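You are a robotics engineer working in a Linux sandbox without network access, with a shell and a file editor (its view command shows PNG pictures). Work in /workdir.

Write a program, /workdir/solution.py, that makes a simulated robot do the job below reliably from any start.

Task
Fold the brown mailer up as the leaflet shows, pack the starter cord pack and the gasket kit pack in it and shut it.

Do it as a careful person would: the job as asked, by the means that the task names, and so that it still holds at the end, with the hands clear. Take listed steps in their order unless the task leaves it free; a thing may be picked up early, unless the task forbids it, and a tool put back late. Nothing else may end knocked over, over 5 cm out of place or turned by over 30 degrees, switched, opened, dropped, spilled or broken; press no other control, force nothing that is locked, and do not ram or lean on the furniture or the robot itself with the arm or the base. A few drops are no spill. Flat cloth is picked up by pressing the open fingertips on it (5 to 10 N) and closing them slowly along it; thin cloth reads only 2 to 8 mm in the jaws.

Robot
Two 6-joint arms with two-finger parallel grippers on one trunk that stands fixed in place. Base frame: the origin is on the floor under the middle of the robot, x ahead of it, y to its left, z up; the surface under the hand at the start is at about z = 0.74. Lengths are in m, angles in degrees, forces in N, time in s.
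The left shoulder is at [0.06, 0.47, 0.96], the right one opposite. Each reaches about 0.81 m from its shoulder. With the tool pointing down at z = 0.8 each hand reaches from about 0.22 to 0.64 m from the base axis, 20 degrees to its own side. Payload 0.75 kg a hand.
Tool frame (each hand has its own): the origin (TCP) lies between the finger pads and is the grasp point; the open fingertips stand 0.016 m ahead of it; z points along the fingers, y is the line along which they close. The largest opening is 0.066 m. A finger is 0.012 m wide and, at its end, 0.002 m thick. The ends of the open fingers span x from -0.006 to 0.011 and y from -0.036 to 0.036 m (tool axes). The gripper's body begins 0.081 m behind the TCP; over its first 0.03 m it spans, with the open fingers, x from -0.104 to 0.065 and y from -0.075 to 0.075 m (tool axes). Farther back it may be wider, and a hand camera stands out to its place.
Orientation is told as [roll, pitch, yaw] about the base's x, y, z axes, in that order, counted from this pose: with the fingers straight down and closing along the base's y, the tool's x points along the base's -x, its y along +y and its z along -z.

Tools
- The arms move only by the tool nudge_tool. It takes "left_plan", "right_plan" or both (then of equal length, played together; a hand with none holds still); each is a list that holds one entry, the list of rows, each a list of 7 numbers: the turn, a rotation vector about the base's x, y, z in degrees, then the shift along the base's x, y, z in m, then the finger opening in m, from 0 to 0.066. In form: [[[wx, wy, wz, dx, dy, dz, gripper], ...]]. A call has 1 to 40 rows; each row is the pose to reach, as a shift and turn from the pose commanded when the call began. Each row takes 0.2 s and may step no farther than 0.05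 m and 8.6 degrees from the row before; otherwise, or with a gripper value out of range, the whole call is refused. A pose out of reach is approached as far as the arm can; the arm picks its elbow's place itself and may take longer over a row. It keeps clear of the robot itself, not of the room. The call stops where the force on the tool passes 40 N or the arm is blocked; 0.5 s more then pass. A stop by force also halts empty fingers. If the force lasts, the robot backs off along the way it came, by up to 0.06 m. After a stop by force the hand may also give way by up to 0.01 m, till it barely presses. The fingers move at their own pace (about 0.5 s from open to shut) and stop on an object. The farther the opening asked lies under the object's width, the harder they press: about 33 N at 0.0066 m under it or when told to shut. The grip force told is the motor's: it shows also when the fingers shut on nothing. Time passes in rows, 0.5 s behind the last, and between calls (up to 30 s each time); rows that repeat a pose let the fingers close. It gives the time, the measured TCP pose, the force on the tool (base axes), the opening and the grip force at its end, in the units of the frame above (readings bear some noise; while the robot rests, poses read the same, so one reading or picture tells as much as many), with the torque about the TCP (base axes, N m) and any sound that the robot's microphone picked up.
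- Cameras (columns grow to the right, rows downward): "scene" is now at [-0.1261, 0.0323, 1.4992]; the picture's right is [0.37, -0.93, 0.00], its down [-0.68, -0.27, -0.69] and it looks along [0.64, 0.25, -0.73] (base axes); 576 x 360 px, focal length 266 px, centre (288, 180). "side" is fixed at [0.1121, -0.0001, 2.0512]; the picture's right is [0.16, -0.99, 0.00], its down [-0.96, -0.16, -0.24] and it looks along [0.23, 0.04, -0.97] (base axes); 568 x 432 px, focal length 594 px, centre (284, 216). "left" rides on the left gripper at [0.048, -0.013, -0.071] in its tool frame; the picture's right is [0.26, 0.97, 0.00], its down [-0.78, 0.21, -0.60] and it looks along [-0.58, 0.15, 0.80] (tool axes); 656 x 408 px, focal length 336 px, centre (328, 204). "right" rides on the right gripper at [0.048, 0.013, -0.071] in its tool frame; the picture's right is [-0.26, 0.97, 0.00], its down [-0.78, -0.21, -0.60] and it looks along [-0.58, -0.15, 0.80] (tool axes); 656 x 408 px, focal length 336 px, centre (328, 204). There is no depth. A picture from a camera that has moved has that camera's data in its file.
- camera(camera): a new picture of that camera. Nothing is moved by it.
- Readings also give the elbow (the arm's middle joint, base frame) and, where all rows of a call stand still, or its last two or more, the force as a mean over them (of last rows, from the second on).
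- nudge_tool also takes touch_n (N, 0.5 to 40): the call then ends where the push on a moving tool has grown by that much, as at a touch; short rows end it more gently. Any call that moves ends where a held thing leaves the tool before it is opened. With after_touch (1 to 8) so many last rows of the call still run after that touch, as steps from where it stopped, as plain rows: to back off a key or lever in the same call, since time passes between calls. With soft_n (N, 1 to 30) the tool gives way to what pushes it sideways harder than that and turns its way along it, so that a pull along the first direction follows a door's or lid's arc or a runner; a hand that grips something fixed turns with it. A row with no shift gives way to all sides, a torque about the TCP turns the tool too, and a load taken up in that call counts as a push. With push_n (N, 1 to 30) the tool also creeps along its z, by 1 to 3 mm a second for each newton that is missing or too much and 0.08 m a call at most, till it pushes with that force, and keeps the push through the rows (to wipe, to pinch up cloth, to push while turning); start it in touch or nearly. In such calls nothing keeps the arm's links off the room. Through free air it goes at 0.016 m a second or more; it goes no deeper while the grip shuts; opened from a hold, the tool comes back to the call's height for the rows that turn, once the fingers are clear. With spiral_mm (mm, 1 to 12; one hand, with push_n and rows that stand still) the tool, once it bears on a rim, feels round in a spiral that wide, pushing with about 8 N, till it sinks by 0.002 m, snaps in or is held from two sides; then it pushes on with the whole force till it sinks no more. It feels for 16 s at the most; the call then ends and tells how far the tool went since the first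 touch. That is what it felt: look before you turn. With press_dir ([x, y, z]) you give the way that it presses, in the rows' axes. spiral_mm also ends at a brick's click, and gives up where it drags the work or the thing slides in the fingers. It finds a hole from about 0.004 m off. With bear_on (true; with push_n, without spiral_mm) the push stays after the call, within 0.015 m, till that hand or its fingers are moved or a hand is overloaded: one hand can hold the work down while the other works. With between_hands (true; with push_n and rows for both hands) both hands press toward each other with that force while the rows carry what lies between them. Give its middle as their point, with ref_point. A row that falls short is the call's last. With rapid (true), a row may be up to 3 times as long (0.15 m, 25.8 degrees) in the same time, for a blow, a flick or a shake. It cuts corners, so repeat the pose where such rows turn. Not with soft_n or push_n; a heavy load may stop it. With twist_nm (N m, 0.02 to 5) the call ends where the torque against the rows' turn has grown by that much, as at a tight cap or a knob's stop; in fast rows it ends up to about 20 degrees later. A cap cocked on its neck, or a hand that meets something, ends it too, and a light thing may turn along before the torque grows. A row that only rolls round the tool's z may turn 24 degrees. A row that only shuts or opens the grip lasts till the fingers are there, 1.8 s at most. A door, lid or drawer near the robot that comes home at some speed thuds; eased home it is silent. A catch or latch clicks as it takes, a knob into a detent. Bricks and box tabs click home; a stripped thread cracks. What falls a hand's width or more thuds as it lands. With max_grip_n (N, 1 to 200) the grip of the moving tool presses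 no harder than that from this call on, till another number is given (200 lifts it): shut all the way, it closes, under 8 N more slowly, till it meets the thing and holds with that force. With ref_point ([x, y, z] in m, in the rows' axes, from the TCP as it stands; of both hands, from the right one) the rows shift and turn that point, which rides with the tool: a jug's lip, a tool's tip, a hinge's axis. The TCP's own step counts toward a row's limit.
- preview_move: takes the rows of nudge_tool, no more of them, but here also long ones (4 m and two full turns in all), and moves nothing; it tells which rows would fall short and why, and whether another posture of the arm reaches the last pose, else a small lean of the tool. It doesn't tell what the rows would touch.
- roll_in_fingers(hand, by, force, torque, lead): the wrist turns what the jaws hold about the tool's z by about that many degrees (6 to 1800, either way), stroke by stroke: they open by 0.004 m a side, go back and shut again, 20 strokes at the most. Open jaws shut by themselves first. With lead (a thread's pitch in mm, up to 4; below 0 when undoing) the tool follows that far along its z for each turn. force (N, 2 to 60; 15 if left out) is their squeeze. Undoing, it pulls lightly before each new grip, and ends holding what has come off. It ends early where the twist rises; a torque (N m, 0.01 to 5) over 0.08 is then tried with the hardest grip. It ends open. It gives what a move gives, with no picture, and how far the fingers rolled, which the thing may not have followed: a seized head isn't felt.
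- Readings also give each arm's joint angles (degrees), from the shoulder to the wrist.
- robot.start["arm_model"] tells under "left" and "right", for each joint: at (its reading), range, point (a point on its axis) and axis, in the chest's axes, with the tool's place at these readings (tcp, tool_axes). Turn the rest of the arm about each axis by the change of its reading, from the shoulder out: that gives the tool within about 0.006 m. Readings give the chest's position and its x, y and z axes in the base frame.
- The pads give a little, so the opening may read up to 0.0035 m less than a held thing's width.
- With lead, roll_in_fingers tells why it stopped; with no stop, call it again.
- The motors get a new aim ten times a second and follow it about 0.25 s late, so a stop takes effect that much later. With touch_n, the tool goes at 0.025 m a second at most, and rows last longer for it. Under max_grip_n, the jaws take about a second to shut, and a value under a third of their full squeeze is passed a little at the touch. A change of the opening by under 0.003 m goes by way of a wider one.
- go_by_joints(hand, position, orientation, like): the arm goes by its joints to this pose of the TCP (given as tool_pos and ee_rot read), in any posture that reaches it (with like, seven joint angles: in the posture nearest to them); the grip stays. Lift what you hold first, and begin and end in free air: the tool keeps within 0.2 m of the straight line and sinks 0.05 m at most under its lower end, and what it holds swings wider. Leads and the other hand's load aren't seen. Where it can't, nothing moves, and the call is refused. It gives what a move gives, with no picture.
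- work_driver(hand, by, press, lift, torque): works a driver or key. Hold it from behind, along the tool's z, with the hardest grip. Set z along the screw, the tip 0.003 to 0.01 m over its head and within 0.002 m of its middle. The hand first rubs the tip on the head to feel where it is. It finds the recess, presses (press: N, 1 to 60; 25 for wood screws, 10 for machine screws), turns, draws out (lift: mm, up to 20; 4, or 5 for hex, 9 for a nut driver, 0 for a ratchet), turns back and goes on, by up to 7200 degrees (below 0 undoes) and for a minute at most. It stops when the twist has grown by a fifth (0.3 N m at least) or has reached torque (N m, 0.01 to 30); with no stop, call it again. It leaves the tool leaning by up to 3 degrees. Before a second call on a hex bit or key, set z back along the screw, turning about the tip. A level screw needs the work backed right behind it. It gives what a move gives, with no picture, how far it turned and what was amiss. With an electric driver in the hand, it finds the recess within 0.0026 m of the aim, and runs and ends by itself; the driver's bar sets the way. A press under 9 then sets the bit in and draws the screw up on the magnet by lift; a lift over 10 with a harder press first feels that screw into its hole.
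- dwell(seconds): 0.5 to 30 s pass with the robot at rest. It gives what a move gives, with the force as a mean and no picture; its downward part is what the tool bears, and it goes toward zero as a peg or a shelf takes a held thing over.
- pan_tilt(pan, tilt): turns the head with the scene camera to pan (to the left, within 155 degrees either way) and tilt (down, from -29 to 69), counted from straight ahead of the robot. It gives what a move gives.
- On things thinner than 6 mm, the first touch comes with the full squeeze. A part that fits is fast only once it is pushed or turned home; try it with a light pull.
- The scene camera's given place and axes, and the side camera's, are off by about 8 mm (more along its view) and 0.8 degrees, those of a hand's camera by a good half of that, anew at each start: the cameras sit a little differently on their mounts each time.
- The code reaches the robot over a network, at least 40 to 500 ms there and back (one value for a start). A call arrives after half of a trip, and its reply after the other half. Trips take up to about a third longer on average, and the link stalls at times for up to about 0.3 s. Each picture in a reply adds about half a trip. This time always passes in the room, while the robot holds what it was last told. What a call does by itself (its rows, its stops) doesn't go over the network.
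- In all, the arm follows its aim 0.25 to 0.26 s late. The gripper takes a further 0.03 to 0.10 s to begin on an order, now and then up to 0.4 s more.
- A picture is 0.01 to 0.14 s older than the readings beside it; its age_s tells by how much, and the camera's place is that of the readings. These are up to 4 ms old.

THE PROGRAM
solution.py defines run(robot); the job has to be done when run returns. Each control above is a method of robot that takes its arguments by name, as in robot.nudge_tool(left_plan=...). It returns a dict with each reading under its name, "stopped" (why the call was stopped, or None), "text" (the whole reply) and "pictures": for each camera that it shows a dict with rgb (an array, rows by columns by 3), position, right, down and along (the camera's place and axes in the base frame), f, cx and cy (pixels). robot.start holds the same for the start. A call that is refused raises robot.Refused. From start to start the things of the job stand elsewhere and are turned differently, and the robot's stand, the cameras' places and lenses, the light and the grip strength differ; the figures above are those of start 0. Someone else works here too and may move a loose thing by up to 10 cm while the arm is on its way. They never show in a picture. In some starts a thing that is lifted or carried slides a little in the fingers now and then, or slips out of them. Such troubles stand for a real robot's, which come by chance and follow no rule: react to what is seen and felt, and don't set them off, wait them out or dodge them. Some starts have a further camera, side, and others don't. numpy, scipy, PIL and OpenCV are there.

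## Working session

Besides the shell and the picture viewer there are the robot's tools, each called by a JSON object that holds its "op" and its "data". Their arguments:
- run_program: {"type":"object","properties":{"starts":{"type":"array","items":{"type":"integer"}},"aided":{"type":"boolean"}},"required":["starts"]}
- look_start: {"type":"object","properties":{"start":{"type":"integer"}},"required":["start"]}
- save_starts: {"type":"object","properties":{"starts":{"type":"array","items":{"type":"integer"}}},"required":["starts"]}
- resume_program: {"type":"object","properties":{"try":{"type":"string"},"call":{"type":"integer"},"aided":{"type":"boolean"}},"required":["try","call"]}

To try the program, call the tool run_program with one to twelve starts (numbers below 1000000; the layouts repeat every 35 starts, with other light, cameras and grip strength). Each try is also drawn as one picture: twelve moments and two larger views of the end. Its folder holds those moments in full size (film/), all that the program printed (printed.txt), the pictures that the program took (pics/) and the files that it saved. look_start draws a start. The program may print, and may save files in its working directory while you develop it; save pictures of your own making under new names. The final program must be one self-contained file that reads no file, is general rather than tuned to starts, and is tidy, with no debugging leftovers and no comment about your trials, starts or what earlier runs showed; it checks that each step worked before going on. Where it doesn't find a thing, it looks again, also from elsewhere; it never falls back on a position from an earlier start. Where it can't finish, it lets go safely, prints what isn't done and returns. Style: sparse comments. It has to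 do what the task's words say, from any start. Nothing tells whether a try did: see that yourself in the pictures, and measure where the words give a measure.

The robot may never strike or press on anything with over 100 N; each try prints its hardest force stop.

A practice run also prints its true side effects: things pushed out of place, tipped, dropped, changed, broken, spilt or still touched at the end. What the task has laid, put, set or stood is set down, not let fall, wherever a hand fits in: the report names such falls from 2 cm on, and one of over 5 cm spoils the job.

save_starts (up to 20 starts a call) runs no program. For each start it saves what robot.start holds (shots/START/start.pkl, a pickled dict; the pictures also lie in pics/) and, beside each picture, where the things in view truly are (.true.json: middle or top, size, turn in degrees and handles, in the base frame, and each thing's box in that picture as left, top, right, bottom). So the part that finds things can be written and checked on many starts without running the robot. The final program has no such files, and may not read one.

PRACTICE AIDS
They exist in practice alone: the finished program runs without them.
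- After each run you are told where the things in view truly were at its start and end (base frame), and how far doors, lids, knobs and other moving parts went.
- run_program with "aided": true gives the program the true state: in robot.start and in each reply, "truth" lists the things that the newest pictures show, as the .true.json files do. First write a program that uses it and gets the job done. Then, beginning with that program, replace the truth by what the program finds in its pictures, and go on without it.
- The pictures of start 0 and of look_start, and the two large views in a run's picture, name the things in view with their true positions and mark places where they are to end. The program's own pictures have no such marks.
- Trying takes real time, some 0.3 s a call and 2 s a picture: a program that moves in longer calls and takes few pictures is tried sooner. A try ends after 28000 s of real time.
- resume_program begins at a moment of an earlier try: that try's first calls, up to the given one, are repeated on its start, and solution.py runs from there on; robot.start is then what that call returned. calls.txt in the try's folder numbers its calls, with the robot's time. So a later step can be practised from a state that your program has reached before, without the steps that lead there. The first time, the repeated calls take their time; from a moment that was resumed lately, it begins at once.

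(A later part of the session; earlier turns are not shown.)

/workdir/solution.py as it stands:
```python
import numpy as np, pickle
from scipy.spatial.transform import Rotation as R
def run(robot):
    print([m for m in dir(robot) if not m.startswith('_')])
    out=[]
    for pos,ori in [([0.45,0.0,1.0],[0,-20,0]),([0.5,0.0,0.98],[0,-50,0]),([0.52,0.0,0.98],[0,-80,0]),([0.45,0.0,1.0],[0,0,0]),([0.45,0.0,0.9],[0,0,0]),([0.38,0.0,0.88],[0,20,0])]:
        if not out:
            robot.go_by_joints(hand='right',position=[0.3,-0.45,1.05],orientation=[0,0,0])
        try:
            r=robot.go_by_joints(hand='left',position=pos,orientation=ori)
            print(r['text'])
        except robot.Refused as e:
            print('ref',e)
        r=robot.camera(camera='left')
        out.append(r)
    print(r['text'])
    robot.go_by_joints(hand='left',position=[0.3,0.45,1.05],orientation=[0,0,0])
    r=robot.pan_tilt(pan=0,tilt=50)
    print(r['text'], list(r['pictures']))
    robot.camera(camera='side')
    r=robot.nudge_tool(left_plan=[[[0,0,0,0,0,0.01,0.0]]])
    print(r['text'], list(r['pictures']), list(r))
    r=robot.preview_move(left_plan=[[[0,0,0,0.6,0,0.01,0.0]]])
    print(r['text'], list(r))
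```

View /tmp/m.png

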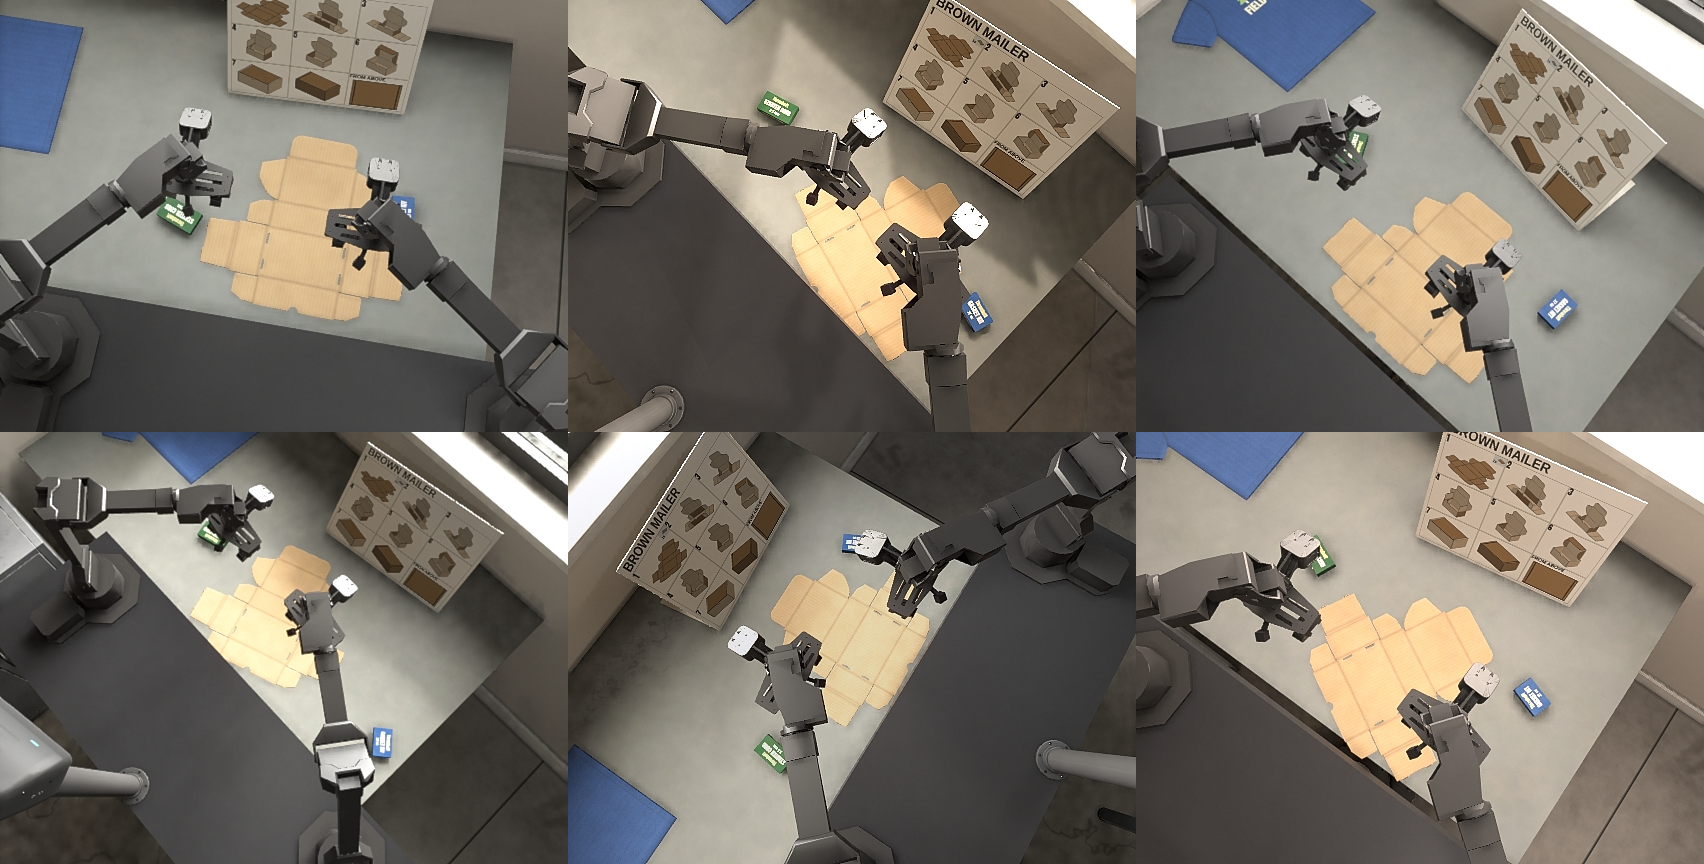

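{"op": "run_program", "data": {"starts": [0], "aided": true}}

```text
start 0: the program ran to its end; ended at 13 s after 18 calls; force stops 0; side effects: none; picture: runs/003_start0/film.png
truly, at the start (base frame, m): brown mailer middle [0.335, -0.009, 0.741], turned -92.0 degrees; starter cord pack middle [0.386, 0.281, 0.749], turned 69.0 degrees; brown mailer inside top [0.339, -0.009, 0.743], turned -92.0 degrees; gasket kit pack middle [0.473, -0.213, 0.749], turned 4.0 degrees; brown mailer left inner wall middle [0.341, 0.185, 0.741], turned to 0.0 degrees (shut 90.0, open 0.0); brown mailer left wall top middle [0.34, 0.151, 0.741], turned to 0.0 degrees (shut 90.0, open 0.0); brown mailer right outer wall middle [0.331, -0.134, 0.741], turned to -0.0 degrees (shut 90.0, open 0.0); brown mailer left outer wall middle [0.339, 0.116, 0.741], turned to -0.0 degrees (shut 90.0, open 0.0); brown mailer right wall top middle [0.33, -0.169, 0.741], turned to 0.0 degrees (shut 90.0, open 0.0); brown mailer left back ear middle [0.425, 0.103, 0.741], turned to 0.0 degrees (shut 90.0, open 0.0); brown mailer right back ear middle [0.418, -0.127, 0.741], turned to 0.0 degrees (shut 90.0, open 0.0); brown mailer right front ear middle [0.245, -0.121, 0.741], turned to -0.0 degrees (shut 90.0, open 0.0); brown mailer right inner wall middle [0.329, -0.203, 0.741], turned to 0.0 degrees (shut 90.0, open 0.0); brown mailer left front ear middle [0.252, 0.109, 0.741], turned to -0.0 degrees (shut 90.0, open 0.0); brown mailer back wall middle [0.423, -0.012, 0.741], turned to -0.0 degrees (shut 90.0, open 0.0); brown mailer front wall middle [0.247, -0.006, 0.741], turned to 0.0 degrees (shut 90.0, open 0.0)
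truly, at the end (base frame, m): brown mailer middle [0.335, -0.009, 0.741], turned -92.0 degrees; starter cord pack middle [0.386, 0.281, 0.749], turned 69.0 degrees; brown mailer inside top [0.339, -0.009, 0.743], turned -92.0 degrees; gasket kit pack middle [0.473, -0.213, 0.749], turned 4.0 degrees; brown mailer right inner wall middle [0.329, -0.203, 0.741], turned to 0.0 degrees (shut 90.0, open 0.0); brown mailer left inner wall middle [0.341, 0.185, 0.741], turned to 0.0 degrees (shut 90.0, open 0.0); brown mailer right wall top middle [0.33, -0.169, 0.741], turned to 0.0 degrees (shut 90.0, open 0.0); brown mailer left wall top middle [0.34, 0.151, 0.741], turned to 0.0 degrees (shut 90.0, open 0.0); brown mailer right outer wall middle [0.331, -0.134, 0.741], turned to -0.0 degrees (shut 90.0, open 0.0)
truly, parts that move: brown mailer left inner wall turns from 90 (shut) to 0 (open) degrees: 0 at the start, 0 to 0 on the way, 0 at the end; brown mailer left wall top turns from 90 (shut) to 0 (open) degrees: 0 at the start, 0 to 0 on the way, 0 at the end; brown mailer right outer wall turns from 90 (shut) to 0 (open) degrees: -0 at the start, -0 to -0 on the way, -0 at the end; brown mailer left outer wall turns from 90 (shut) to 0 (open) degrees: -0 at the start, -0 to -0 on the way, -0 at the end; brown mailer right wall top turns from 90 (shut) to 0 (open) degrees: 0 at the start, 0 to 0 on the way, 0 at the end; brown mailer left back ear turns from 90 (shut) to 0 (open) degrees: 0 at the start, 0 to 0 on the way, 0 at the end; brown mailer right back ear turns from 90 (shut) to 0 (open) degrees: 0 at the start, 0 to 0 on the way, 0 at the end; brown mailer right front ear turns from 90 (shut) to 0 (open) degrees: -0 at the start, -0 to -0 on the way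, -0 at the end
4.9, -21.1, 0.0, 114.3, 0.0, 88.3, 5.0]
right_elbow: [0.0096, -0.4768, 1.261]
chest position: [-0.0001, 0.0002, 0.9599]
chest axes: [[1.0, 0.0, 0.0], [0.0, 1.0, 0.0], [0.0, 0.0, 1.0]]
head pan, tilt: [21.7, 46.6]
ref it found no way there; nothing moved
ref it found no way there; nothing moved
ref it found no way there; nothing moved
taken
time: 11.2
left_tool_pos: [0.3031, 0.4491, 1.0446]
left_ee_rot: [0.3, 1.1, 0.1]
left_ft_force: [9.6, -2.5, 2.9]
left_ft_torque: [0.04, -0.24, 0.04]
left_finger_gap: 0.0659
left_grasp_force: 0.0
left_joint angles: [5.1, -20.9, 0.0, 114.2, -0.2, 87.8, 5.2]
left_elbow: [0.0088, 0.4749, 1.2596]
right_tool_pos: [0.3006, -0.4497, 1.0446]
right_ee_rot: [-0.2, 1.4, -0.1]
right_ft_force: [4.7, 0.2, 0.9]
right_ft_torque: [0.02, 0.03, -0.01]
right_finger_gap: 0.0659
right_grasp_force: 0.1
right_joint angles: [4.9, -21.2, 0.0, 114.4, -0.1, 88.2, 5.0]
right_elbow: [0.0068, -0.4759, 1.2604]
chest position: [-0.0001, 0.0002, 0.9599]
chest axes: [[1.0, 0.0, 0.0], [0.0, 1.0, 0.0], [0.0, 0.0, 1.0]]
head pan, tilt: [0.1, 50.0] []
time: 12.9
left_tool_pos: [0.3, 0.4499, 1.0495]
left_ee_rot: [0.2, 2.0, 0.1]
left_ft_force: [0.7, 0.9, -7.0]
left_ft_torque: [-0.07, -0.26, -0.02]
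left_finger_gap: 0.0
left_grasp_force: 23.0
left_joint angles: [4.8, -21.0, 0.0, 113.3, 0.0, 89.7, 4.9]
left_elbow: [0.0105, 0.4727, 1.2611]
right_tool_pos: [0.3005, -0.4497, 1.0446]
right_ee_rot: [-0.2, 1.4, -0.1]
right_ft_force: [4.9, 0.2, 1.2]
right_ft_torque: [0.03, 0.01, 0.0]
right_finger_gap: 0.0659
right_grasp_force: 0.1
right_joint angles: [4.9, -21.2, 0.0, 114.4, -0.1, 88.2, 5.0]
right_elbow: [0.0068, -0.4759, 1.2604]
left joints allow a turn about the tool's z of: [180.0, -170.0]
chest position: [-0.0001, 0.0002, 0.9599]
chest axes: [[1.0, 0.0, 0.0], [0.0, 1.0, 0.0], [0.0, 0.0, 1.0]]
head pan, tilt: [0.1, 50.0] [] ['stopped', 'text', 'time', 'left_tool_pos', 'left_ee_rot', 'left_ft_force', 'left_ft_torque', 'left_finger_gap', 'left_grasp_force', 'left_joint angles', 'left_elbow', 'right_tool_pos', 'right_ee_rot', 'right_ft_force', 'right_ft_torque', 'right_finger_gap', 'right_grasp_force', 'right_joint angles', 'right_elbow', "left joints allow a turn about the tool's z of", 'chest position', 'chest axes', 'head pan, tilt', 'truth', 'pictures']
left hand would fall short: row 1 (row 1: the arm is stretched; short by 0.316 m and 0.0 degrees; no clear posture reaches the last pose from here) ['stopped', 'text', 'left hand would fall short', 'truth', 'pictures']
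```

```bash
cd /workdir; ls runs runs/003_start0 runs/003_start0/*/; cat runs/003_start0/calls.txt; grep -E "left_tool_pos|left_ee|left_joint|ref" runs/003_start0/printed.txt; head -3 runs/003_start0/printed.txt
```

```text
runs:
003_start0

runs/003_start0:
calls.txt
film
film.png
pics
printed.txt
solution.py

runs/003_start0/film/:
00_0s.png
01_0s.png
02_6s.png
03_6s.png
04_6s.png
05_6s.png
06_11s.png
07_11s.png
08_11s.png
09_11s.png
10_13s.png
11_13s.png

runs/003_start0/pics/:
000_left.json
000_left.png
000_right.json
000_right.png
000_scene.json
000_scene.png
000_side.json
000_side.png
003_left.json
003_left.png
005_left.json
005_left.png
008_left.json
008_left.png
010_left.json
010_left.png
012_left.json
012_left.png
014_left.json
014_left.png
018_side.json
018_side.png
1 1.8 s go_by_joints
2 2.1 s camera
3 3.9 s go_by_joints
4 4.1 s camera
5 5.9 s go_by_joints
6 6.0 s camera
7 6.5 s camera
8 6.8 s camera
9 7.2 s camera
10 9.9 s go_by_joints
11 11.2 s pan_tilt
12 11.4 s camera
13 12.9 s nudge_tool
14 13.0 s preview_move
ref it found no way there; nothing moved
left_tool_pos: [0.4987, 0.0034, 0.9684]
left_ee_rot: [1.8, -48.7, -0.8]
left_joint angles: [58.5, 44.7, 0.0, 51.1, -46.4, 63.9, 72.1]
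left_tool_pos: [0.5214, 0.0019, 0.9746]
left_ee_rot: [1.6, -79.2, -1.2]
left_joint angles: [60.6, 47.0, 0.0, 64.4, -89.9, 59.2, 108.2]
ref it found no way there; nothing moved
ref it found no way there; nothing moved
ref it found no way there; nothing moved
left_tool_pos: [0.3031, 0.4491, 1.0446]
left_ee_rot: [0.3, 1.1, 0.1]
left_joint angles: [5.1, -20.9, 0.0, 114.2, -0.2, 87.8, 5.2]
left_tool_pos: [0.3, 0.4499, 1.0495]
left_ee_rot: [0.2, 2.0, 0.1]
left_joint angles: [4.8, -21.0, 0.0, 113.3, 0.0, 89.7, 4.9]
head pan, tilt: [0.1, 50.0] [] ['stopped', 'text', 'time', 'left_tool_pos', 'left_ee_rot', 'left_ft_force', 'left_ft_torque', 'left_finger_gap', 'left_grasp_force', 'left_joint angles', 'left_elbow', 'right_tool_pos', 'right_ee_rot', 'right_ft_force', 'right_ft_torque', 'right_finger_gap', 'right_grasp_force', 'right_joint angles', 'right_elbow', "left joints allow a turn about the tool's z of", 'chest position', 'chest axes', 'head pan, tilt', 'truth', 'pictures']
['Refused', 'start']
ref it found no way there; nothing moved
time: 3.9
```

View /workdir/runs/003_start0/film.png

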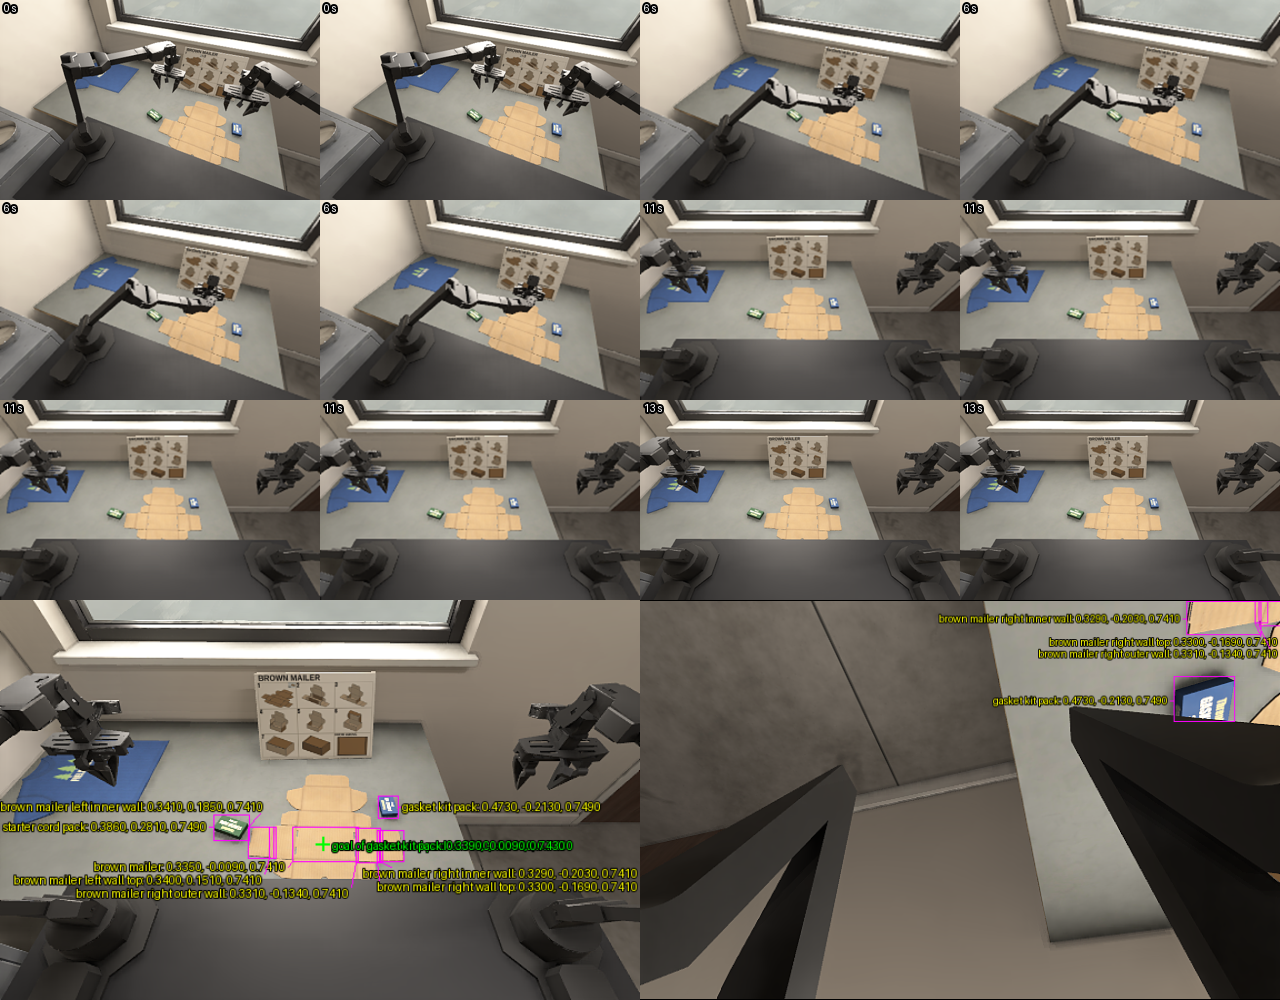

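```bash
cd /workdir; python3 -c "
import numpy as np, cv2
ims=[cv2.imread(f'runs/003_start0/pics/{k}_left.png')[::-1,::-1] for k in ['005','008']]
cv2.imwrite('/tmp/m.png',cv2.resize(np.hstack(ims),None,fx=1.4,fy=1.4,interpolation=cv2.INTER_CUBIC))
im=cv2.imread('runs/003_start0/pics/018_side.png')
cv2.imwrite('/tmp/m2.png',cv2.resize(im,None,fx=2.5,fy=2.5,interpolation=cv2.INTER_CUBIC))
"
```

```text
(no output)
```

View /tmp/m.png

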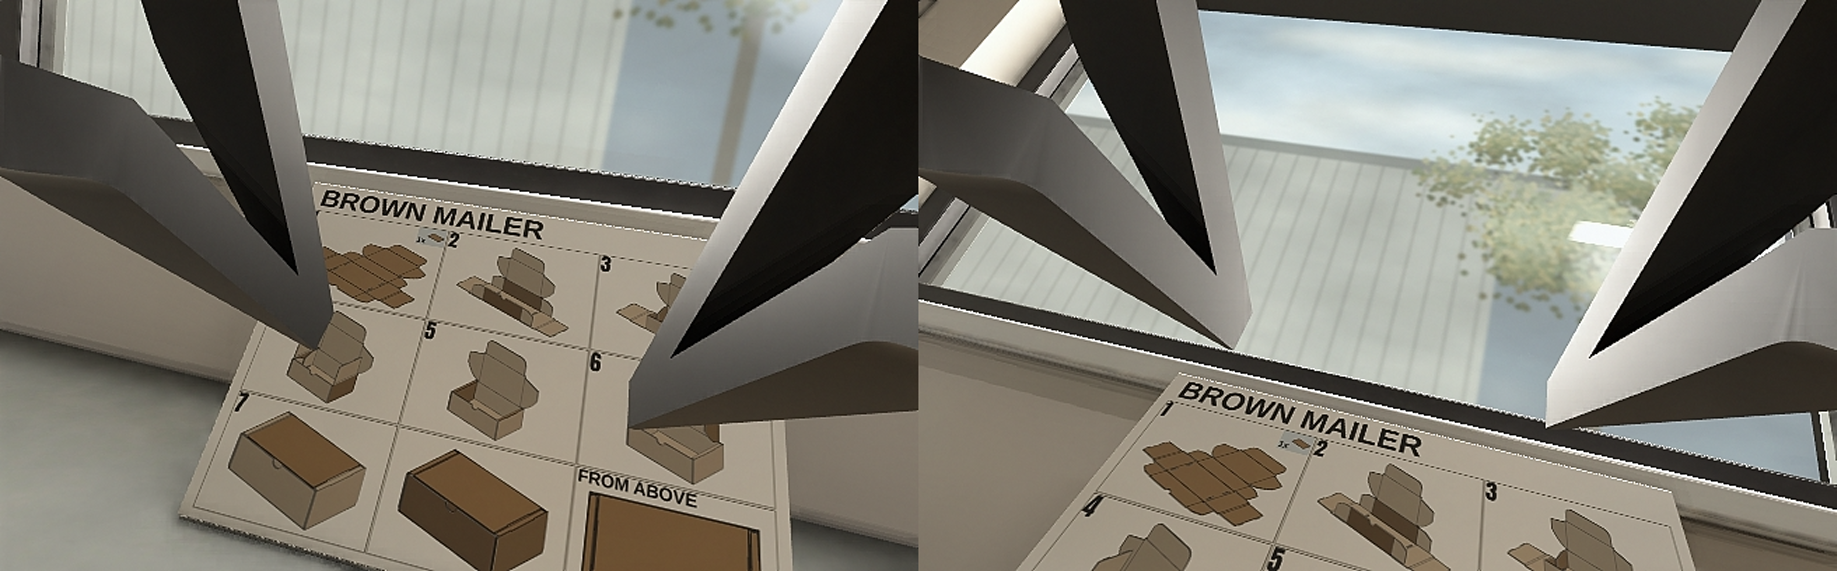

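View /tmp/m2.png

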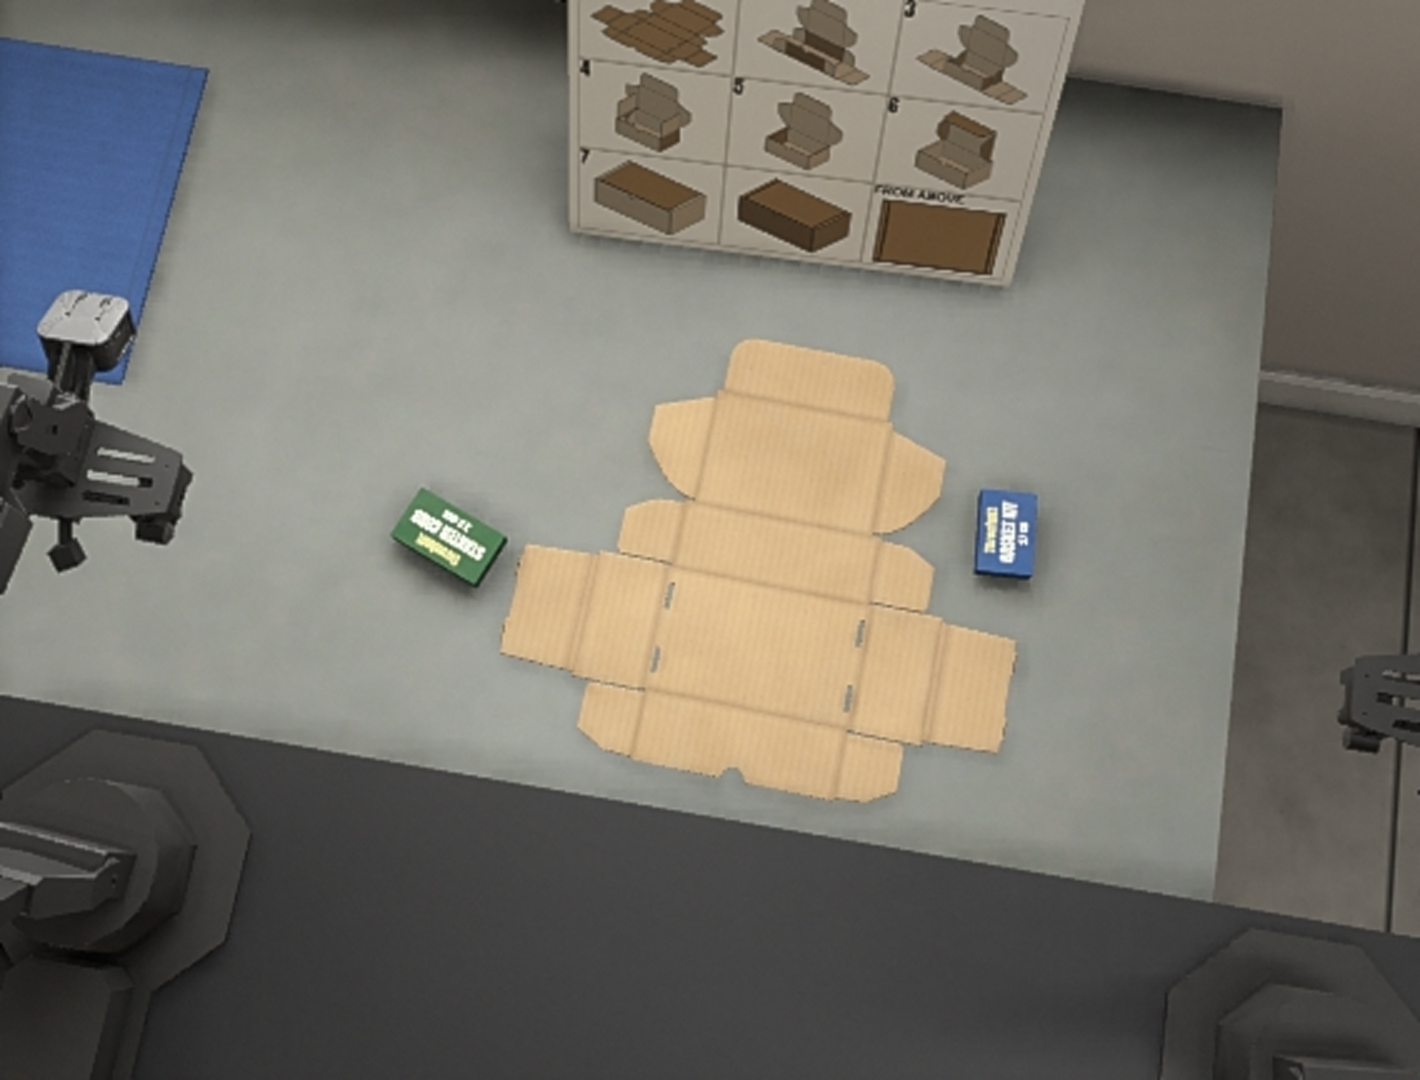

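```bash
cd /workdir; python3 -c "
import json,glob,pickle
names={}
for f in glob.glob(f'shots/*/pics/*.true.json'):
    for t in json.load(open(f))['things']: names[t['name']]=names.get(t['name'],0)+1
print(names)
import numpy as np
acc={}
for s in range(35):
    T={}
    for f in glob.glob(f'shots/{s}/pics/*.true.json'):
        for t in json.load(open(f))['things']: T[t['name']]=t
    m=T['brown mailer']; 
    a=np.array(T['brown mailer left inner wall']['centre'])-np.array(T['brown mailer right inner wall']['centre']); a/=np.linalg.norm(a)
    Rm=np.array([[a[1],-a[0],0],a,[0,0,1]])
    for k,t in T.items():
        if 'pivot' in t:
            for kk in ['centre','pivot','handles']:
                if kk in t: acc.setdefault((k,kk),[]).append(Rm@(np.array(t[kk]).ravel()-m['centre']))
for k in sorted(acc): print(k,(np.mean(acc[k],0)*1000).round(1))
for s in range(35):
    d=pickle.load(open(f'shots/{s}/start.pkl','rb'))
    print(s,d['left_tool_pos'],d['left_ee_rot'],d['right_tool_pos'],d['right_ee_rot'],d['head pan, tilt'],d['chest position'], d['arm_model']['left']['point'][1])
"
```

```text
{'brown mailer': 140, 'starter cord pack': 140, 'brown mailer inside': 140, 'gasket kit pack': 140, 'brown mailer right outer wall': 136, 'brown mailer right wall top': 128, 'brown mailer right inner wall': 112, 'brown mailer right front ear': 124, 'brown mailer right back ear': 128, 'brown mailer left back ear': 108, 'brown mailer front wall': 108, 'brown mailer left outer wall': 136, 'brown mailer left wall top': 132, 'brown mailer left lid wing': 68, 'brown mailer left inner wall': 136, 'brown mailer back wall': 120, 'brown mailer left front ear': 80, 'brown mailer right lid wing': 84, 'brown mailer lid': 68, 'brown mailer tuck flap': 12}Traceback (most recent call last):
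  File "<string>", line 14, in <module>
    a=np.array(T['brown mailer left inner wall']['centre'])-np.array(T['brown mailer right inner wall']['centre']); a/=np.linalg.norm(a)
                                                                     ~^^^^^^^^^^^^^^^^^^^^^^^^^^^^^^^^^
KeyError: 'brown mailer right inner wall'
```

```bash
cd /workdir; python3 -c "
import json,glob,pickle
import numpy as np
acc={}
for s in range(35):
    T={}
    for f in glob.glob(f'shots/{s}/pics/*.true.json'):
        for t in json.load(open(f))['things']: T[t['name']]=t
    m=T['brown mailer']; 
    y=np.radians(m['yaw']+90)
    Rm=np.array([[np.cos(y),np.sin(y),0],[-np.sin(y),np.cos(y),0],[0,0,1]])
    for k,t in T.items():
        if 'pivot' in t:
            for kk in ['centre','pivot','handles']:
                if kk in t: acc.setdefault((k,kk),[]).append(Rm@(np.array(t[kk]).ravel()-m['centre']))
            acc.setdefault((k,'so'),[]).append(np.array(t['shut_open'])/1000)
for k in sorted(acc): print(k,(np.mean(acc[k],0)*1000).round(1),len(acc[k]))
for s in range(35):
    d=pickle.load(open(f'shots/{s}/start.pkl','rb'))
    print(s,d['left_tool_pos'],d['right_tool_pos'],d['right_ee_rot'],d['head pan, tilt'],d['chest position'])
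"
```

```text
('brown mailer back wall', 'centre') [88.2 -0.   0. ] 30
('brown mailer back wall', 'pivot') [56.5 -0.1  0. ] 30
('brown mailer back wall', 'so') [90.  0.] 30
('brown mailer front wall', 'centre') [-87.7   0.1   0. ] 27
('brown mailer front wall', 'pivot') [-56.5  -0.1   0. ] 27
('brown mailer front wall', 'so') [90.  0.] 27
('brown mailer left back ear', 'centre') [ 86.7 114.8   0. ] 27
('brown mailer left back ear', 'handles') [ 82.7 134.4   0. ] 27
('brown mailer left back ear', 'pivot') [88.9 89.8  0. ] 27
('brown mailer left back ear', 'so') [90.  0.] 27
('brown mailer left front ear', 'centre') [-86.7 114.9   0. ] 20
('brown mailer left front ear', 'handles') [-82.6 134.5   0. ] 20
('brown mailer left front ear', 'pivot') [-88.7  89.9   0. ] 20
('brown mailer left front ear', 'so') [90.  0.] 20
('brown mailer left inner wall', 'centre') [1.000e-01 1.942e+02 0.000e+00] 34
('brown mailer left inner wall', 'handles') [1.000e-01 2.174e+02 0.000e+00] 34
('brown mailer left inner wall', 'pivot') [1.000e-01 1.632e+02 0.000e+00] 34
('brown mailer left inner wall', 'so') [90.  0.] 34
('brown mailer left lid wing', 'centre') [174.8 105.2   0. ] 17
('brown mailer left lid wing', 'handles') [186.2 128.    0. ] 17
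('brown mailer left lid wing', 'pivot') [172.7  82.    0. ] 17
('brown mailer left lid wing', 'so') [90.  0.] 17
('brown mailer left outer wall', 'centre') [1.00e-01 1.25e+02 0.00e+00] 34
('brown mailer left outer wall', 'pivot') [ 0.  93.3  0. ] 34
('brown mailer left outer wall', 'so') [90.  0.] 34
('brown mailer left wall top', 'centre') [1.000e-01 1.599e+02 0.000e+00] 33
('brown mailer left wall top', 'pivot') [1.000e-01 1.563e+02 0.000e+00] 33
('brown mailer left wall top', 'so') [90.  0.] 33
('brown mailer lid', 'centre') [174.5  -0.    0. ] 17
('brown mailer lid', 'pivot') [ 1.196e+02 -1.000e-01  0.000e+00] 17
('brown mailer lid', 'so') [90.  0.] 17
('brown mailer right back ear', 'centre') [  86.5 -115.1    0. ] 32
('brown mailer right back ear', 'handles') [  82.7 -134.5    0. ] 32
('brown mailer right back ear', 'pivot') [ 88.8 -90.    0. ] 32
('brown mailer right back ear', 'so') [90.  0.] 32
('brown mailer right front ear', 'centre') [ -86.7 -114.9    0. ] 31
('brown mailer right front ear', 'handles') [ -83.  -134.4    0. ] 31
('brown mailer right front ear', 'pivot') [-88.7 -89.7   0. ] 31
('brown mailer right front ear', 'so') [90.  0.] 31
('brown mailer right inner wall', 'centre') [  -0.3 -194.1    0. ] 28
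('brown mailer right inner wall', 'handles') [-2.000e-01 -2.174e+02  0.000e+00] 28
('brown mailer right inner wall', 'pivot') [  -0.3 -163.1    0. ] 28
('brown mailer right inner wall', 'so') [90.  0.] 28
('brown mailer right lid wing', 'centre') [ 174.9 -105.4    0. ] 21
('brown mailer right lid wing', 'handles') [ 186.  -128.1    0. ] 21
('brown mailer right lid wing', 'pivot') [172.7 -82.    0. ] 21
('brown mailer right lid wing', 'so') [90.  0.] 21
('brown mailer right outer wall', 'centre') [  -0.2 -125.     0. ] 34
('brown mailer right outer wall', 'pivot') [ -0.1 -93.3   0. ] 34
('brown mailer right outer wall', 'so') [90.  0.] 34
('brown mailer right wall top', 'centre') [-1.000e-01 -1.599e+02  0.000e+00] 32
('brown mailer right wall top', 'pivot') [  -0.2 -156.3    0. ] 32
('brown mailer right wall top', 'so') [90.  0.] 32
('brown mailer tuck flap', 'centre') [257.5   0.7   0. ] 3
('brown mailer tuck flap', 'handles') [277.5   0.8   0. ] 3
('brown mailer tuck flap', 'pivot') [229.1   0.4   0. ] 3
('brown mailer tuck flap', 'so') [90.  0.] 3
0 [0.3675, 0.1999, 1.0269] [0.3349, -0.1151, 1.0399] [-0.6, 0.5, 0.1] [21.7, 46.6] [-0.0001, 0.0002, 0.9599]
1 [0.3476, 0.069, 1.008] [0.3233, -0.1458, 1.0607] [-0.5, 0.4, 0.1] [-14.5, 54.0] [0.0, 0.0001, 0.9601]
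2 [0.3835, 0.2511, 1.0198] [0.345, -0.0822, 0.9918] [-0.7, 0.3, 0.1] [11.3, 49.7] [-0.0001, 0.0001, 0.9599]
3 [0.3538, 0.2231, 1.0428] [0.3501, -0.0504, 1.0108] [-0.7, 0.5, 0.1] [10.8, 54.7] [-0.0002, -0.0, 0.96]
4 [0.3779, 0.1789, 1.0021] [0.2756, -0.0888, 1.0558] [-0.7, 0.5, 0.1] [1.3, 54.1] [-0.0, 0.0001, 0.9601]
5 [0.3544, 0.2225, 1.0307] [0.34, -0.0986, 1.0083] [-0.7, 0.5, 0.0] [-4.2, 50.5] [-0.0001, -0.0001, 0.9599]
6 [0.2697, 0.1075, 1.064] [0.3402, -0.7032, 1.0516] [1.2, 1.7, 0.0] [-12.9, 59.8] [-0.0001, 0.0, 0.96]
7 [0.4604, 0.332, 1.0158] [0.2777, -0.0818, 1.0419] [-0.6, 0.4, 0.2] [15.6, 56.8] [-0.0001, 0.0, 0.96]
8 [0.3336, 0.1192, 1.0281] [0.3334, -0.1194, 1.0098] [-0.5, 0.4, 0.0] [-8.8, 61.9] [0.0, -0.0001, 0.96]
9 [0.4351, 0.3108, 1.0442] [0.3521, -0.0377, 1.0] [-0.7, 0.4, 0.0] [25.1, 48.3] [0.0, 0.0002, 0.96]
10 [0.3917, 0.3046, 0.9695] [0.29, -0.018, 1.0738] [-0.7, 0.3, 0.1] [9.9, 59.6] [-0.0003, -0.0001, 0.9599]
11 [0.4382, 0.3247, 1.0222] [0.285, -0.0544, 1.0634] [-0.7, 0.3, 0.0] [7.0, 42.1] [-0.0, 0.0001, 0.9601]
12 [0.3141, 0.3695, 1.0323] [0.3957, -0.6009, 0.9328] [0.8, 2.0, 0.0] [14.6, 48.9] [-0.0001, 0.0002, 0.9598]
13 [0.3186, 0.1551, 1.06] [0.2695, -0.1067, 1.0637] [-0.5, 0.4, 0.1] [13.2, 48.1] [-0.0001, -0.0001, 0.9601]
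14 [0.3788, 0.372, 1.0427] [0.3517, -0.0426, 1.0213] [-0.6, 0.4, 0.0] [11.5, 49.9] [0.0, -0.0002, 0.96]
15 [0.387, 0.4362, 0.9853] [0.2871, 0.0353, 0.9443] [-0.9, 0.4, 0.1] [17.4, 62.8] [-0.0001, 0.0, 0.9599]
16 [0.3191, 0.1536, 1.0692] [0.2785, -0.0804, 1.0456] [-0.6, 0.3, 0.0] [3.9, 57.5] [0.0001, -0.0001, 0.96]
17 [0.331, 0.1264, 1.0544] [0.3225, -0.1462, 1.0065] [-0.5, 0.4, 0.1] [10.9, 60.4] [0.0002, -0.0001, 0.9601]
18 [0.398, 0.1287, 0.9687] [0.3364, -0.1097, 0.991] [-0.6, 0.5, 0.0] [-7.8, 67.8] [-0.0001, 0.0002, 0.9599]
19 [0.338, 0.1065, 1.0432] [0.3248, -0.1394, 1.0142] [-0.4, 0.5, 0.1] [0.7, 51.8] [-0.0, 0.0001, 0.9598]
20 [0.3599, 0.4531, 1.0017] [0.2898, -0.0043, 1.0005] [-0.7, 0.3, 0.1] [9.1, 54.2] [-0.0001, -0.0001, 0.96]
21 [0.2643, 0.1201, 1.0687] [0.3921, -0.2044, 0.9859] [-0.5, 0.5, 0.1] [-10.2, 50.5] [0.0001, 0.0, 0.9599]
22 [0.3356, 0.1139, 1.0503] [0.3053, -0.7388, 1.0411] [1.5, 1.4, 0.0] [-0.9, 58.4] [0.0001, -0.0001, 0.96]
23 [0.3578, 0.3229, 0.9732] [0.284, -0.0584, 1.0519] [-0.7, 0.3, 0.0] [7.4, 47.8] [-0.0001, -0.0001, 0.96]
24 [0.3665, 0.2023, 1.0475] [0.3375, -0.1058, 0.9915] [-0.6, 0.4, 0.0] [-4.4, 57.0] [-0.0001, 0.0001, 0.96]
25 [0.3512, 0.2268, 1.0506] [0.3491, -0.06, 1.0094] [-0.6, 0.4, 0.3] [-1.3, 56.5] [-0.0001, 0.0, 0.96]
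26 [0.3406, 0.2432, 1.0438] [0.2869, -0.039, 1.0414] [-0.7, 0.4, 0.1] [3.4, 45.8] [0.0001, 0.0, 0.9599]
27 [0.388, 0.2172, 1.0123] [0.2684, -0.1099, 1.0651] [-0.6, 0.3, 0.0] [9.8, 54.9] [-0.0001, -0.0002, 0.96]
28 [0.4127, 0.2735, 1.013] [0.347, -0.0694, 0.9981] [-0.7, 0.5, 0.0] [7.5, 46.8] [0.0, 0.0001, 0.96]
29 [0.4209, 0.2919, 1.0194] [0.3397, -0.0995, 1.0173] [-0.6, 0.4, 0.0] [13.8, 61.3] [-0.0001, -0.0001, 0.96]
30 [0.3408, 0.0958, 1.0232] [0.3694, -0.1954, 0.9759] [-0.3, 0.5, 0.1] [-3.7, 48.8] [0.0002, -0.0001, 0.96]
31 [0.3774, 0.238, 1.0098] [0.3335, -0.1185, 0.9896] [-0.6, 0.4, 0.1] [-3.2, 58.3] [0.0002, 0.0, 0.9599]
32 [0.3373, 0.1091, 1.0433] [0.4041, -0.2102, 0.9963] [-0.3, 0.4, 0.2] [2.6, 49.2] [0.0001, -0.0, 0.9601]
33 [0.3644, 0.2056, 1.0416] [0.3429, -0.0868, 1.0222] [-0.5, 0.4, 0.0] [-0.7, 51.9] [0.0, -0.0, 0.96]
34 [0.3618, 0.2092, 1.0016] [0.3332, -0.1201, 1.0312] [-0.6, 0.4, 0.1] [0.8, 60.5] [-0.0, -0.0, 0.96]
```

```bash
mkdir -p /workdir/dev && cd /workdir/dev && cat > kin.py <<'E'
import numpy as np
from scipy.spatial.transform import Rotation as Rot

DOWN = np.diag([-1.0, 1.0, -1.0])
SIGN = {"left": 1.0, "right": -1.0}
UPPER, FORE, HAND = np.hypot(0.3, 0.06), 0.3, 0.2
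KINK = np.degrees(np.arctan2(0.06, 0.3))


def unit(v):
    v = np.asarray(v, float)
    return v / np.linalg.norm(v)


def rot(axis, deg):
    axis = np.eye(3)["xyz".index(axis)] if isinstance(axis, str) else unit(axis)
    return Rot.from_rotvec(axis * np.radians(deg)).as_matrix()


def from_rpy(rpy):
    return Rot.from_euler("xyz", rpy, degrees=True).as_matrix() @ DOWN


def to_rpy(R):
    return Rot.from_matrix(R @ DOWN).as_euler("xyz", degrees=True)


def pose(p, R):
    T = np.eye(4)
    T[:3, :3], T[:3, 3] = R, p
    return T


def shoulder(hand):
    return np.array([0.06, 0.47 * SIGN[hand], 0.96])


def fk(hand, q):
    s = -SIGN[hand]
    R1 = rot("z", s * q[0])
    R2 = R1 @ rot("y", q[1])
    e = shoulder(hand) + R2 @ [0.06, 0, 0.3]
    R3 = R2 @ rot("y", q[2])
    w = e + R3 @ [0, 0, FORE]
    R6 = R3 @ rot("z", s * q[3]) @ rot("y", q[4]) @ rot("z", s * q[5])
    return pose(w + R6 @ [0, 0, HAND], R6), e, w


def ik(hand, T, flip=False):
    s = -SIGN[hand]
    d = T[:3, 3] - HAND * T[:3, 2] - shoulder(hand)
    r, L = np.hypot(d[0], d[1]), np.linalg.norm(d)
    if L >= UPPER + FORE:
        return None
    q1 = s * np.degrees(np.arctan2(d[1], d[0]))
    a = np.degrees(np.arccos((UPPER**2 + L**2 - FORE**2) / (2 * UPPER * L)))
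    b = np.degrees(np.arccos((L**2 - UPPER**2 - FORE**2) / (2 * UPPER * FORE)))
    q2 = np.degrees(np.arctan2(r, d[2])) - a - KINK
    q3 = b + KINK
    W = (rot("z", s * q1) @ rot("y", q2 + q3)).T @ T[:3, :3]
    u, v, w = Rot.from_matrix(W).as_euler("ZYZ", degrees=True)
    if flip:
        u, v, w = u - 180 * np.sign(u), -v, w - 180 * np.sign(w)
    return np.array([q1, q2, q3, s * u, v, s * w])
E
python3 -c "
from kin import *
np.set_printoptions(precision=4,suppress=True)
for h,q,p,o in [('left',[41.31, 10.32,83.1, -0.02, 87.35, 41.26],[0.3675, 0.1999, 1.0269],[.5,.5,0]),('right',[52.22, 18.53, 68.76, 0.05, 93.46, 52.09],[0.3349, -0.1151, 1.0399],[-.6,.5,.1]),('left',[58.5, 44.7, 51.1, -46.4, 63.9, 72.1],[0.4987, 0.0034, 0.9684],[1.8, -48.7, -0.8])]:
    T,e,w=fk(h,q); print(T[:3,3]-p,to_rpy(T[:3,:3])-o,e,ik(h,pose(p,from_rpy(o))))
"

```

```text
[ 0.0002 -0.0002 -0.0004] [ 0.0228  0.0657 -0.0485] [0.1447 0.3956 1.2444] [41.3174 10.218  83.167  -0.0455 87.3206 41.3177]
[ 0.0002  0.0003 -0.0003] [0.0389 0.0002 0.0302] [ 0.1533 -0.3497  1.2254] [52.2275 18.4767 68.7796  0.0264 93.5243 52.1263]
[-0.0001 -0.0002  0.0002] [-0.0163  0.069  -0.0521] [0.1925 0.2537 1.131 ] [ 58.5043  44.7094  51.1563 -46.5152  63.8899  72.2329]
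```

```bash
cd /workdir/dev && cat > bot.py <<'E'
import pickle
HANDS = ("left", "right")
CAM_AT = {"left": np.array([0.048, -0.013, -0.071]), "right": np.array([0.048, 0.013, -0.071])}


def between(A, B, t):
    turn = Rot.from_matrix(B[:3, :3] @ A[:3, :3].T).as_rotvec()
    return pose(A[:3, 3] + t * (B[:3, 3] - A[:3, 3]), Rot.from_rotvec(t * turn).as_matrix() @ A[:3, :3])


def gap_of(A, B):
    turn = Rot.from_matrix(B[:3, :3] @ A[:3, :3].T).magnitude()
    return np.linalg.norm(B[:3, 3] - A[:3, 3]), np.degrees(turn)


def tool(z, y):
    z = unit(z)
    y = unit(np.asarray(y, float) - np.dot(y, z) * z)
    return np.column_stack([np.cross(y, z), y, z])


class Bot:
    def __init__(self, robot):
        self.robot = robot
        self.r = robot.start
        self.cmd = {h: self.read(h) for h in HANDS}
        self.grip = {h: (0.0 if self.r[h + "_grasp_force"] > 5 else min(0.066, self.r[h + "_finger_gap"])) for h in HANDS}
        self.log = []

    def take(self, r, tag=""):
        self.r = r
        self.log.append(dict(r, tag=tag, cmd={h: self.cmd[h].copy() for h in HANDS}))
        return r

    def save(self):
        pickle.dump(self.log, open("log.pkl", "wb"))

    def read(self, h):
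        return pose(self.r[h + "_tool_pos"], from_rpy(self.r[h + "_ee_rot"]))

    def force(self, h):
        return np.array(self.r[h + "_ft_force"])

    def pic(self, cam, tag=""):
        r = self.robot.camera(camera=cam)
        self.log.append(dict(self.r, **{k: v for k, v in r.items() if k in ("pictures", "truth")}, tag=tag, cam=cam, cmd={h: self.cmd[h].copy() for h in HANDS}))
        self.truth = r.get("truth")
        return r["pictures"][cam]

    def joints(self, h, T):
        q = ik(h, T)
        kw = {} if q is None else {"like": [float(v) for v in np.insert(q, 2, 0.0)]}
        r = self.robot.go_by_joints(hand=h, position=[float(v) for v in T[:3, 3]], orientation=[float(v) for v in to_rpy(T[:3, :3])], **kw)
        self.cmd[h] = T.copy()
        return self.take(r)

    def move(self, step=0.04, turn=8.0, hold=0, grip=None, **kw):
        ways = {h: kw.pop(h) for h in HANDS if h in kw}
        ways = {h: [w] if isinstance(w, np.ndarray) else list(w) for h, w in ways.items()}
        self.grip.update(grip or {})
        rows = {h: [] for h in ways}
        for k in range(len(next(iter(ways.values())))):
            ends = {h: (rows[h][-1] if rows[h] else self.cmd[h], w[k]) for h, w in ways.items()}
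            n = max(max(d / step, a / turn) for d, a in (gap_of(*e) for e in ends.values()))
            n = max(1, int(np.ceil(n - 1e-6)))
            for h, e in ends.items():
                rows[h] += [between(*e, (i + 1) / n) for i in range(n)]
        for h in rows:
            rows[h] += [rows[h][-1]] * hold
        for i in range(0, len(next(iter(rows.values()))), 40):
            plans = {}
            for h in rows:
                C = self.cmd[h]
                plans[h + "_plan"] = [[[float(v) for v in (*np.degrees(Rot.from_matrix(T[:3, :3] @ C[:3, :3].T).as_rotvec()), *(T[:3, 3] - C[:3, 3]), self.grip[h])] for T in rows[h][i:i + 40]]]
            r = self.robot.nudge_tool(**plans, **kw)
            self.r = r
            for h in rows:
                self.cmd[h] = self.read(h) if r["stopped"] else rows[h][i:i + 40][-1]
            self.take(r)
            if r["stopped"]:
                print("STOP", r["stopped"])
                break
        return self.r

    def show(self, h, tag=""):
        d = (self.read(h)[:3, 3] - self.cmd[h][:3, 3]) * 1000
        e = np.degrees(Rot.from_matrix(self.read(h)[:3, :3] @ self.cmd[h][:3, :3].T).as_rotvec())
        print(tag, h, "t", self.r["time"], "pos", self.r[h + "_tool_pos"], "err", d.round(1), e.round(1), "F", self.r[h + "_ft_force"], "gap", self.r[h + "_finger_gap"])
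E
cat > build.sh <<'E'
#!/bin/bash
cd /workdir/dev; cat "$@" > ../solution.py; python3 -m py_compile ../solution.py
E
chmod +x build.sh
cat > e1.py <<'E'

def run(robot):
    import os
    print(os.getcwd(), os.path.exists('/workdir/dev/kin.py'))
    b = Bot(robot)
    park = {h: pose([0.3, 0.45*SIGN[h], 1.05], DOWN) for h in HANDS}
    for h in HANDS: b.joints(h, park[h])
    b.take(robot.pan_tilt(pan=0, tilt=55)); b.pic('scene'); b.pic('side')
    for h in HANDS:
        s = SIGN[h]
        for p, o in [([0.25,0.1*s,0.98],[-15*s,15,0]), ([0.25,0.02*s,0.92],[-15*s,15,0]), ([0.22,0.1*s,0.95],[0,30,0]), ([0.3,0.15*s,0.85],[0,20,0]), ([0.33,0.15*s,0.85],[0,0,-90*s]), ([0.33,0.1*s,0.82],[-30*s,0,0]),([0.44,0.05*s,0.9],[-30*s,0,0]),([0.42,0.1*s,0.8],[-25*s,-10,0]), ([0.55,0.0*s,0.86],[-30*s,-35,0]),([0.6,0.0,0.87],[-20*s,-55,0])]:
            T = pose(p, from_rpy(o))
            if ik(h, T) is None:
                print('no ik', p, o); continue
            b.move(**{h: T}); b.show(h); b.pic(h)
        b.move(**{h: park[h]})
    b.save()
E
./build.sh kin.py bot.py e1.py
```

```text
(no output)
```

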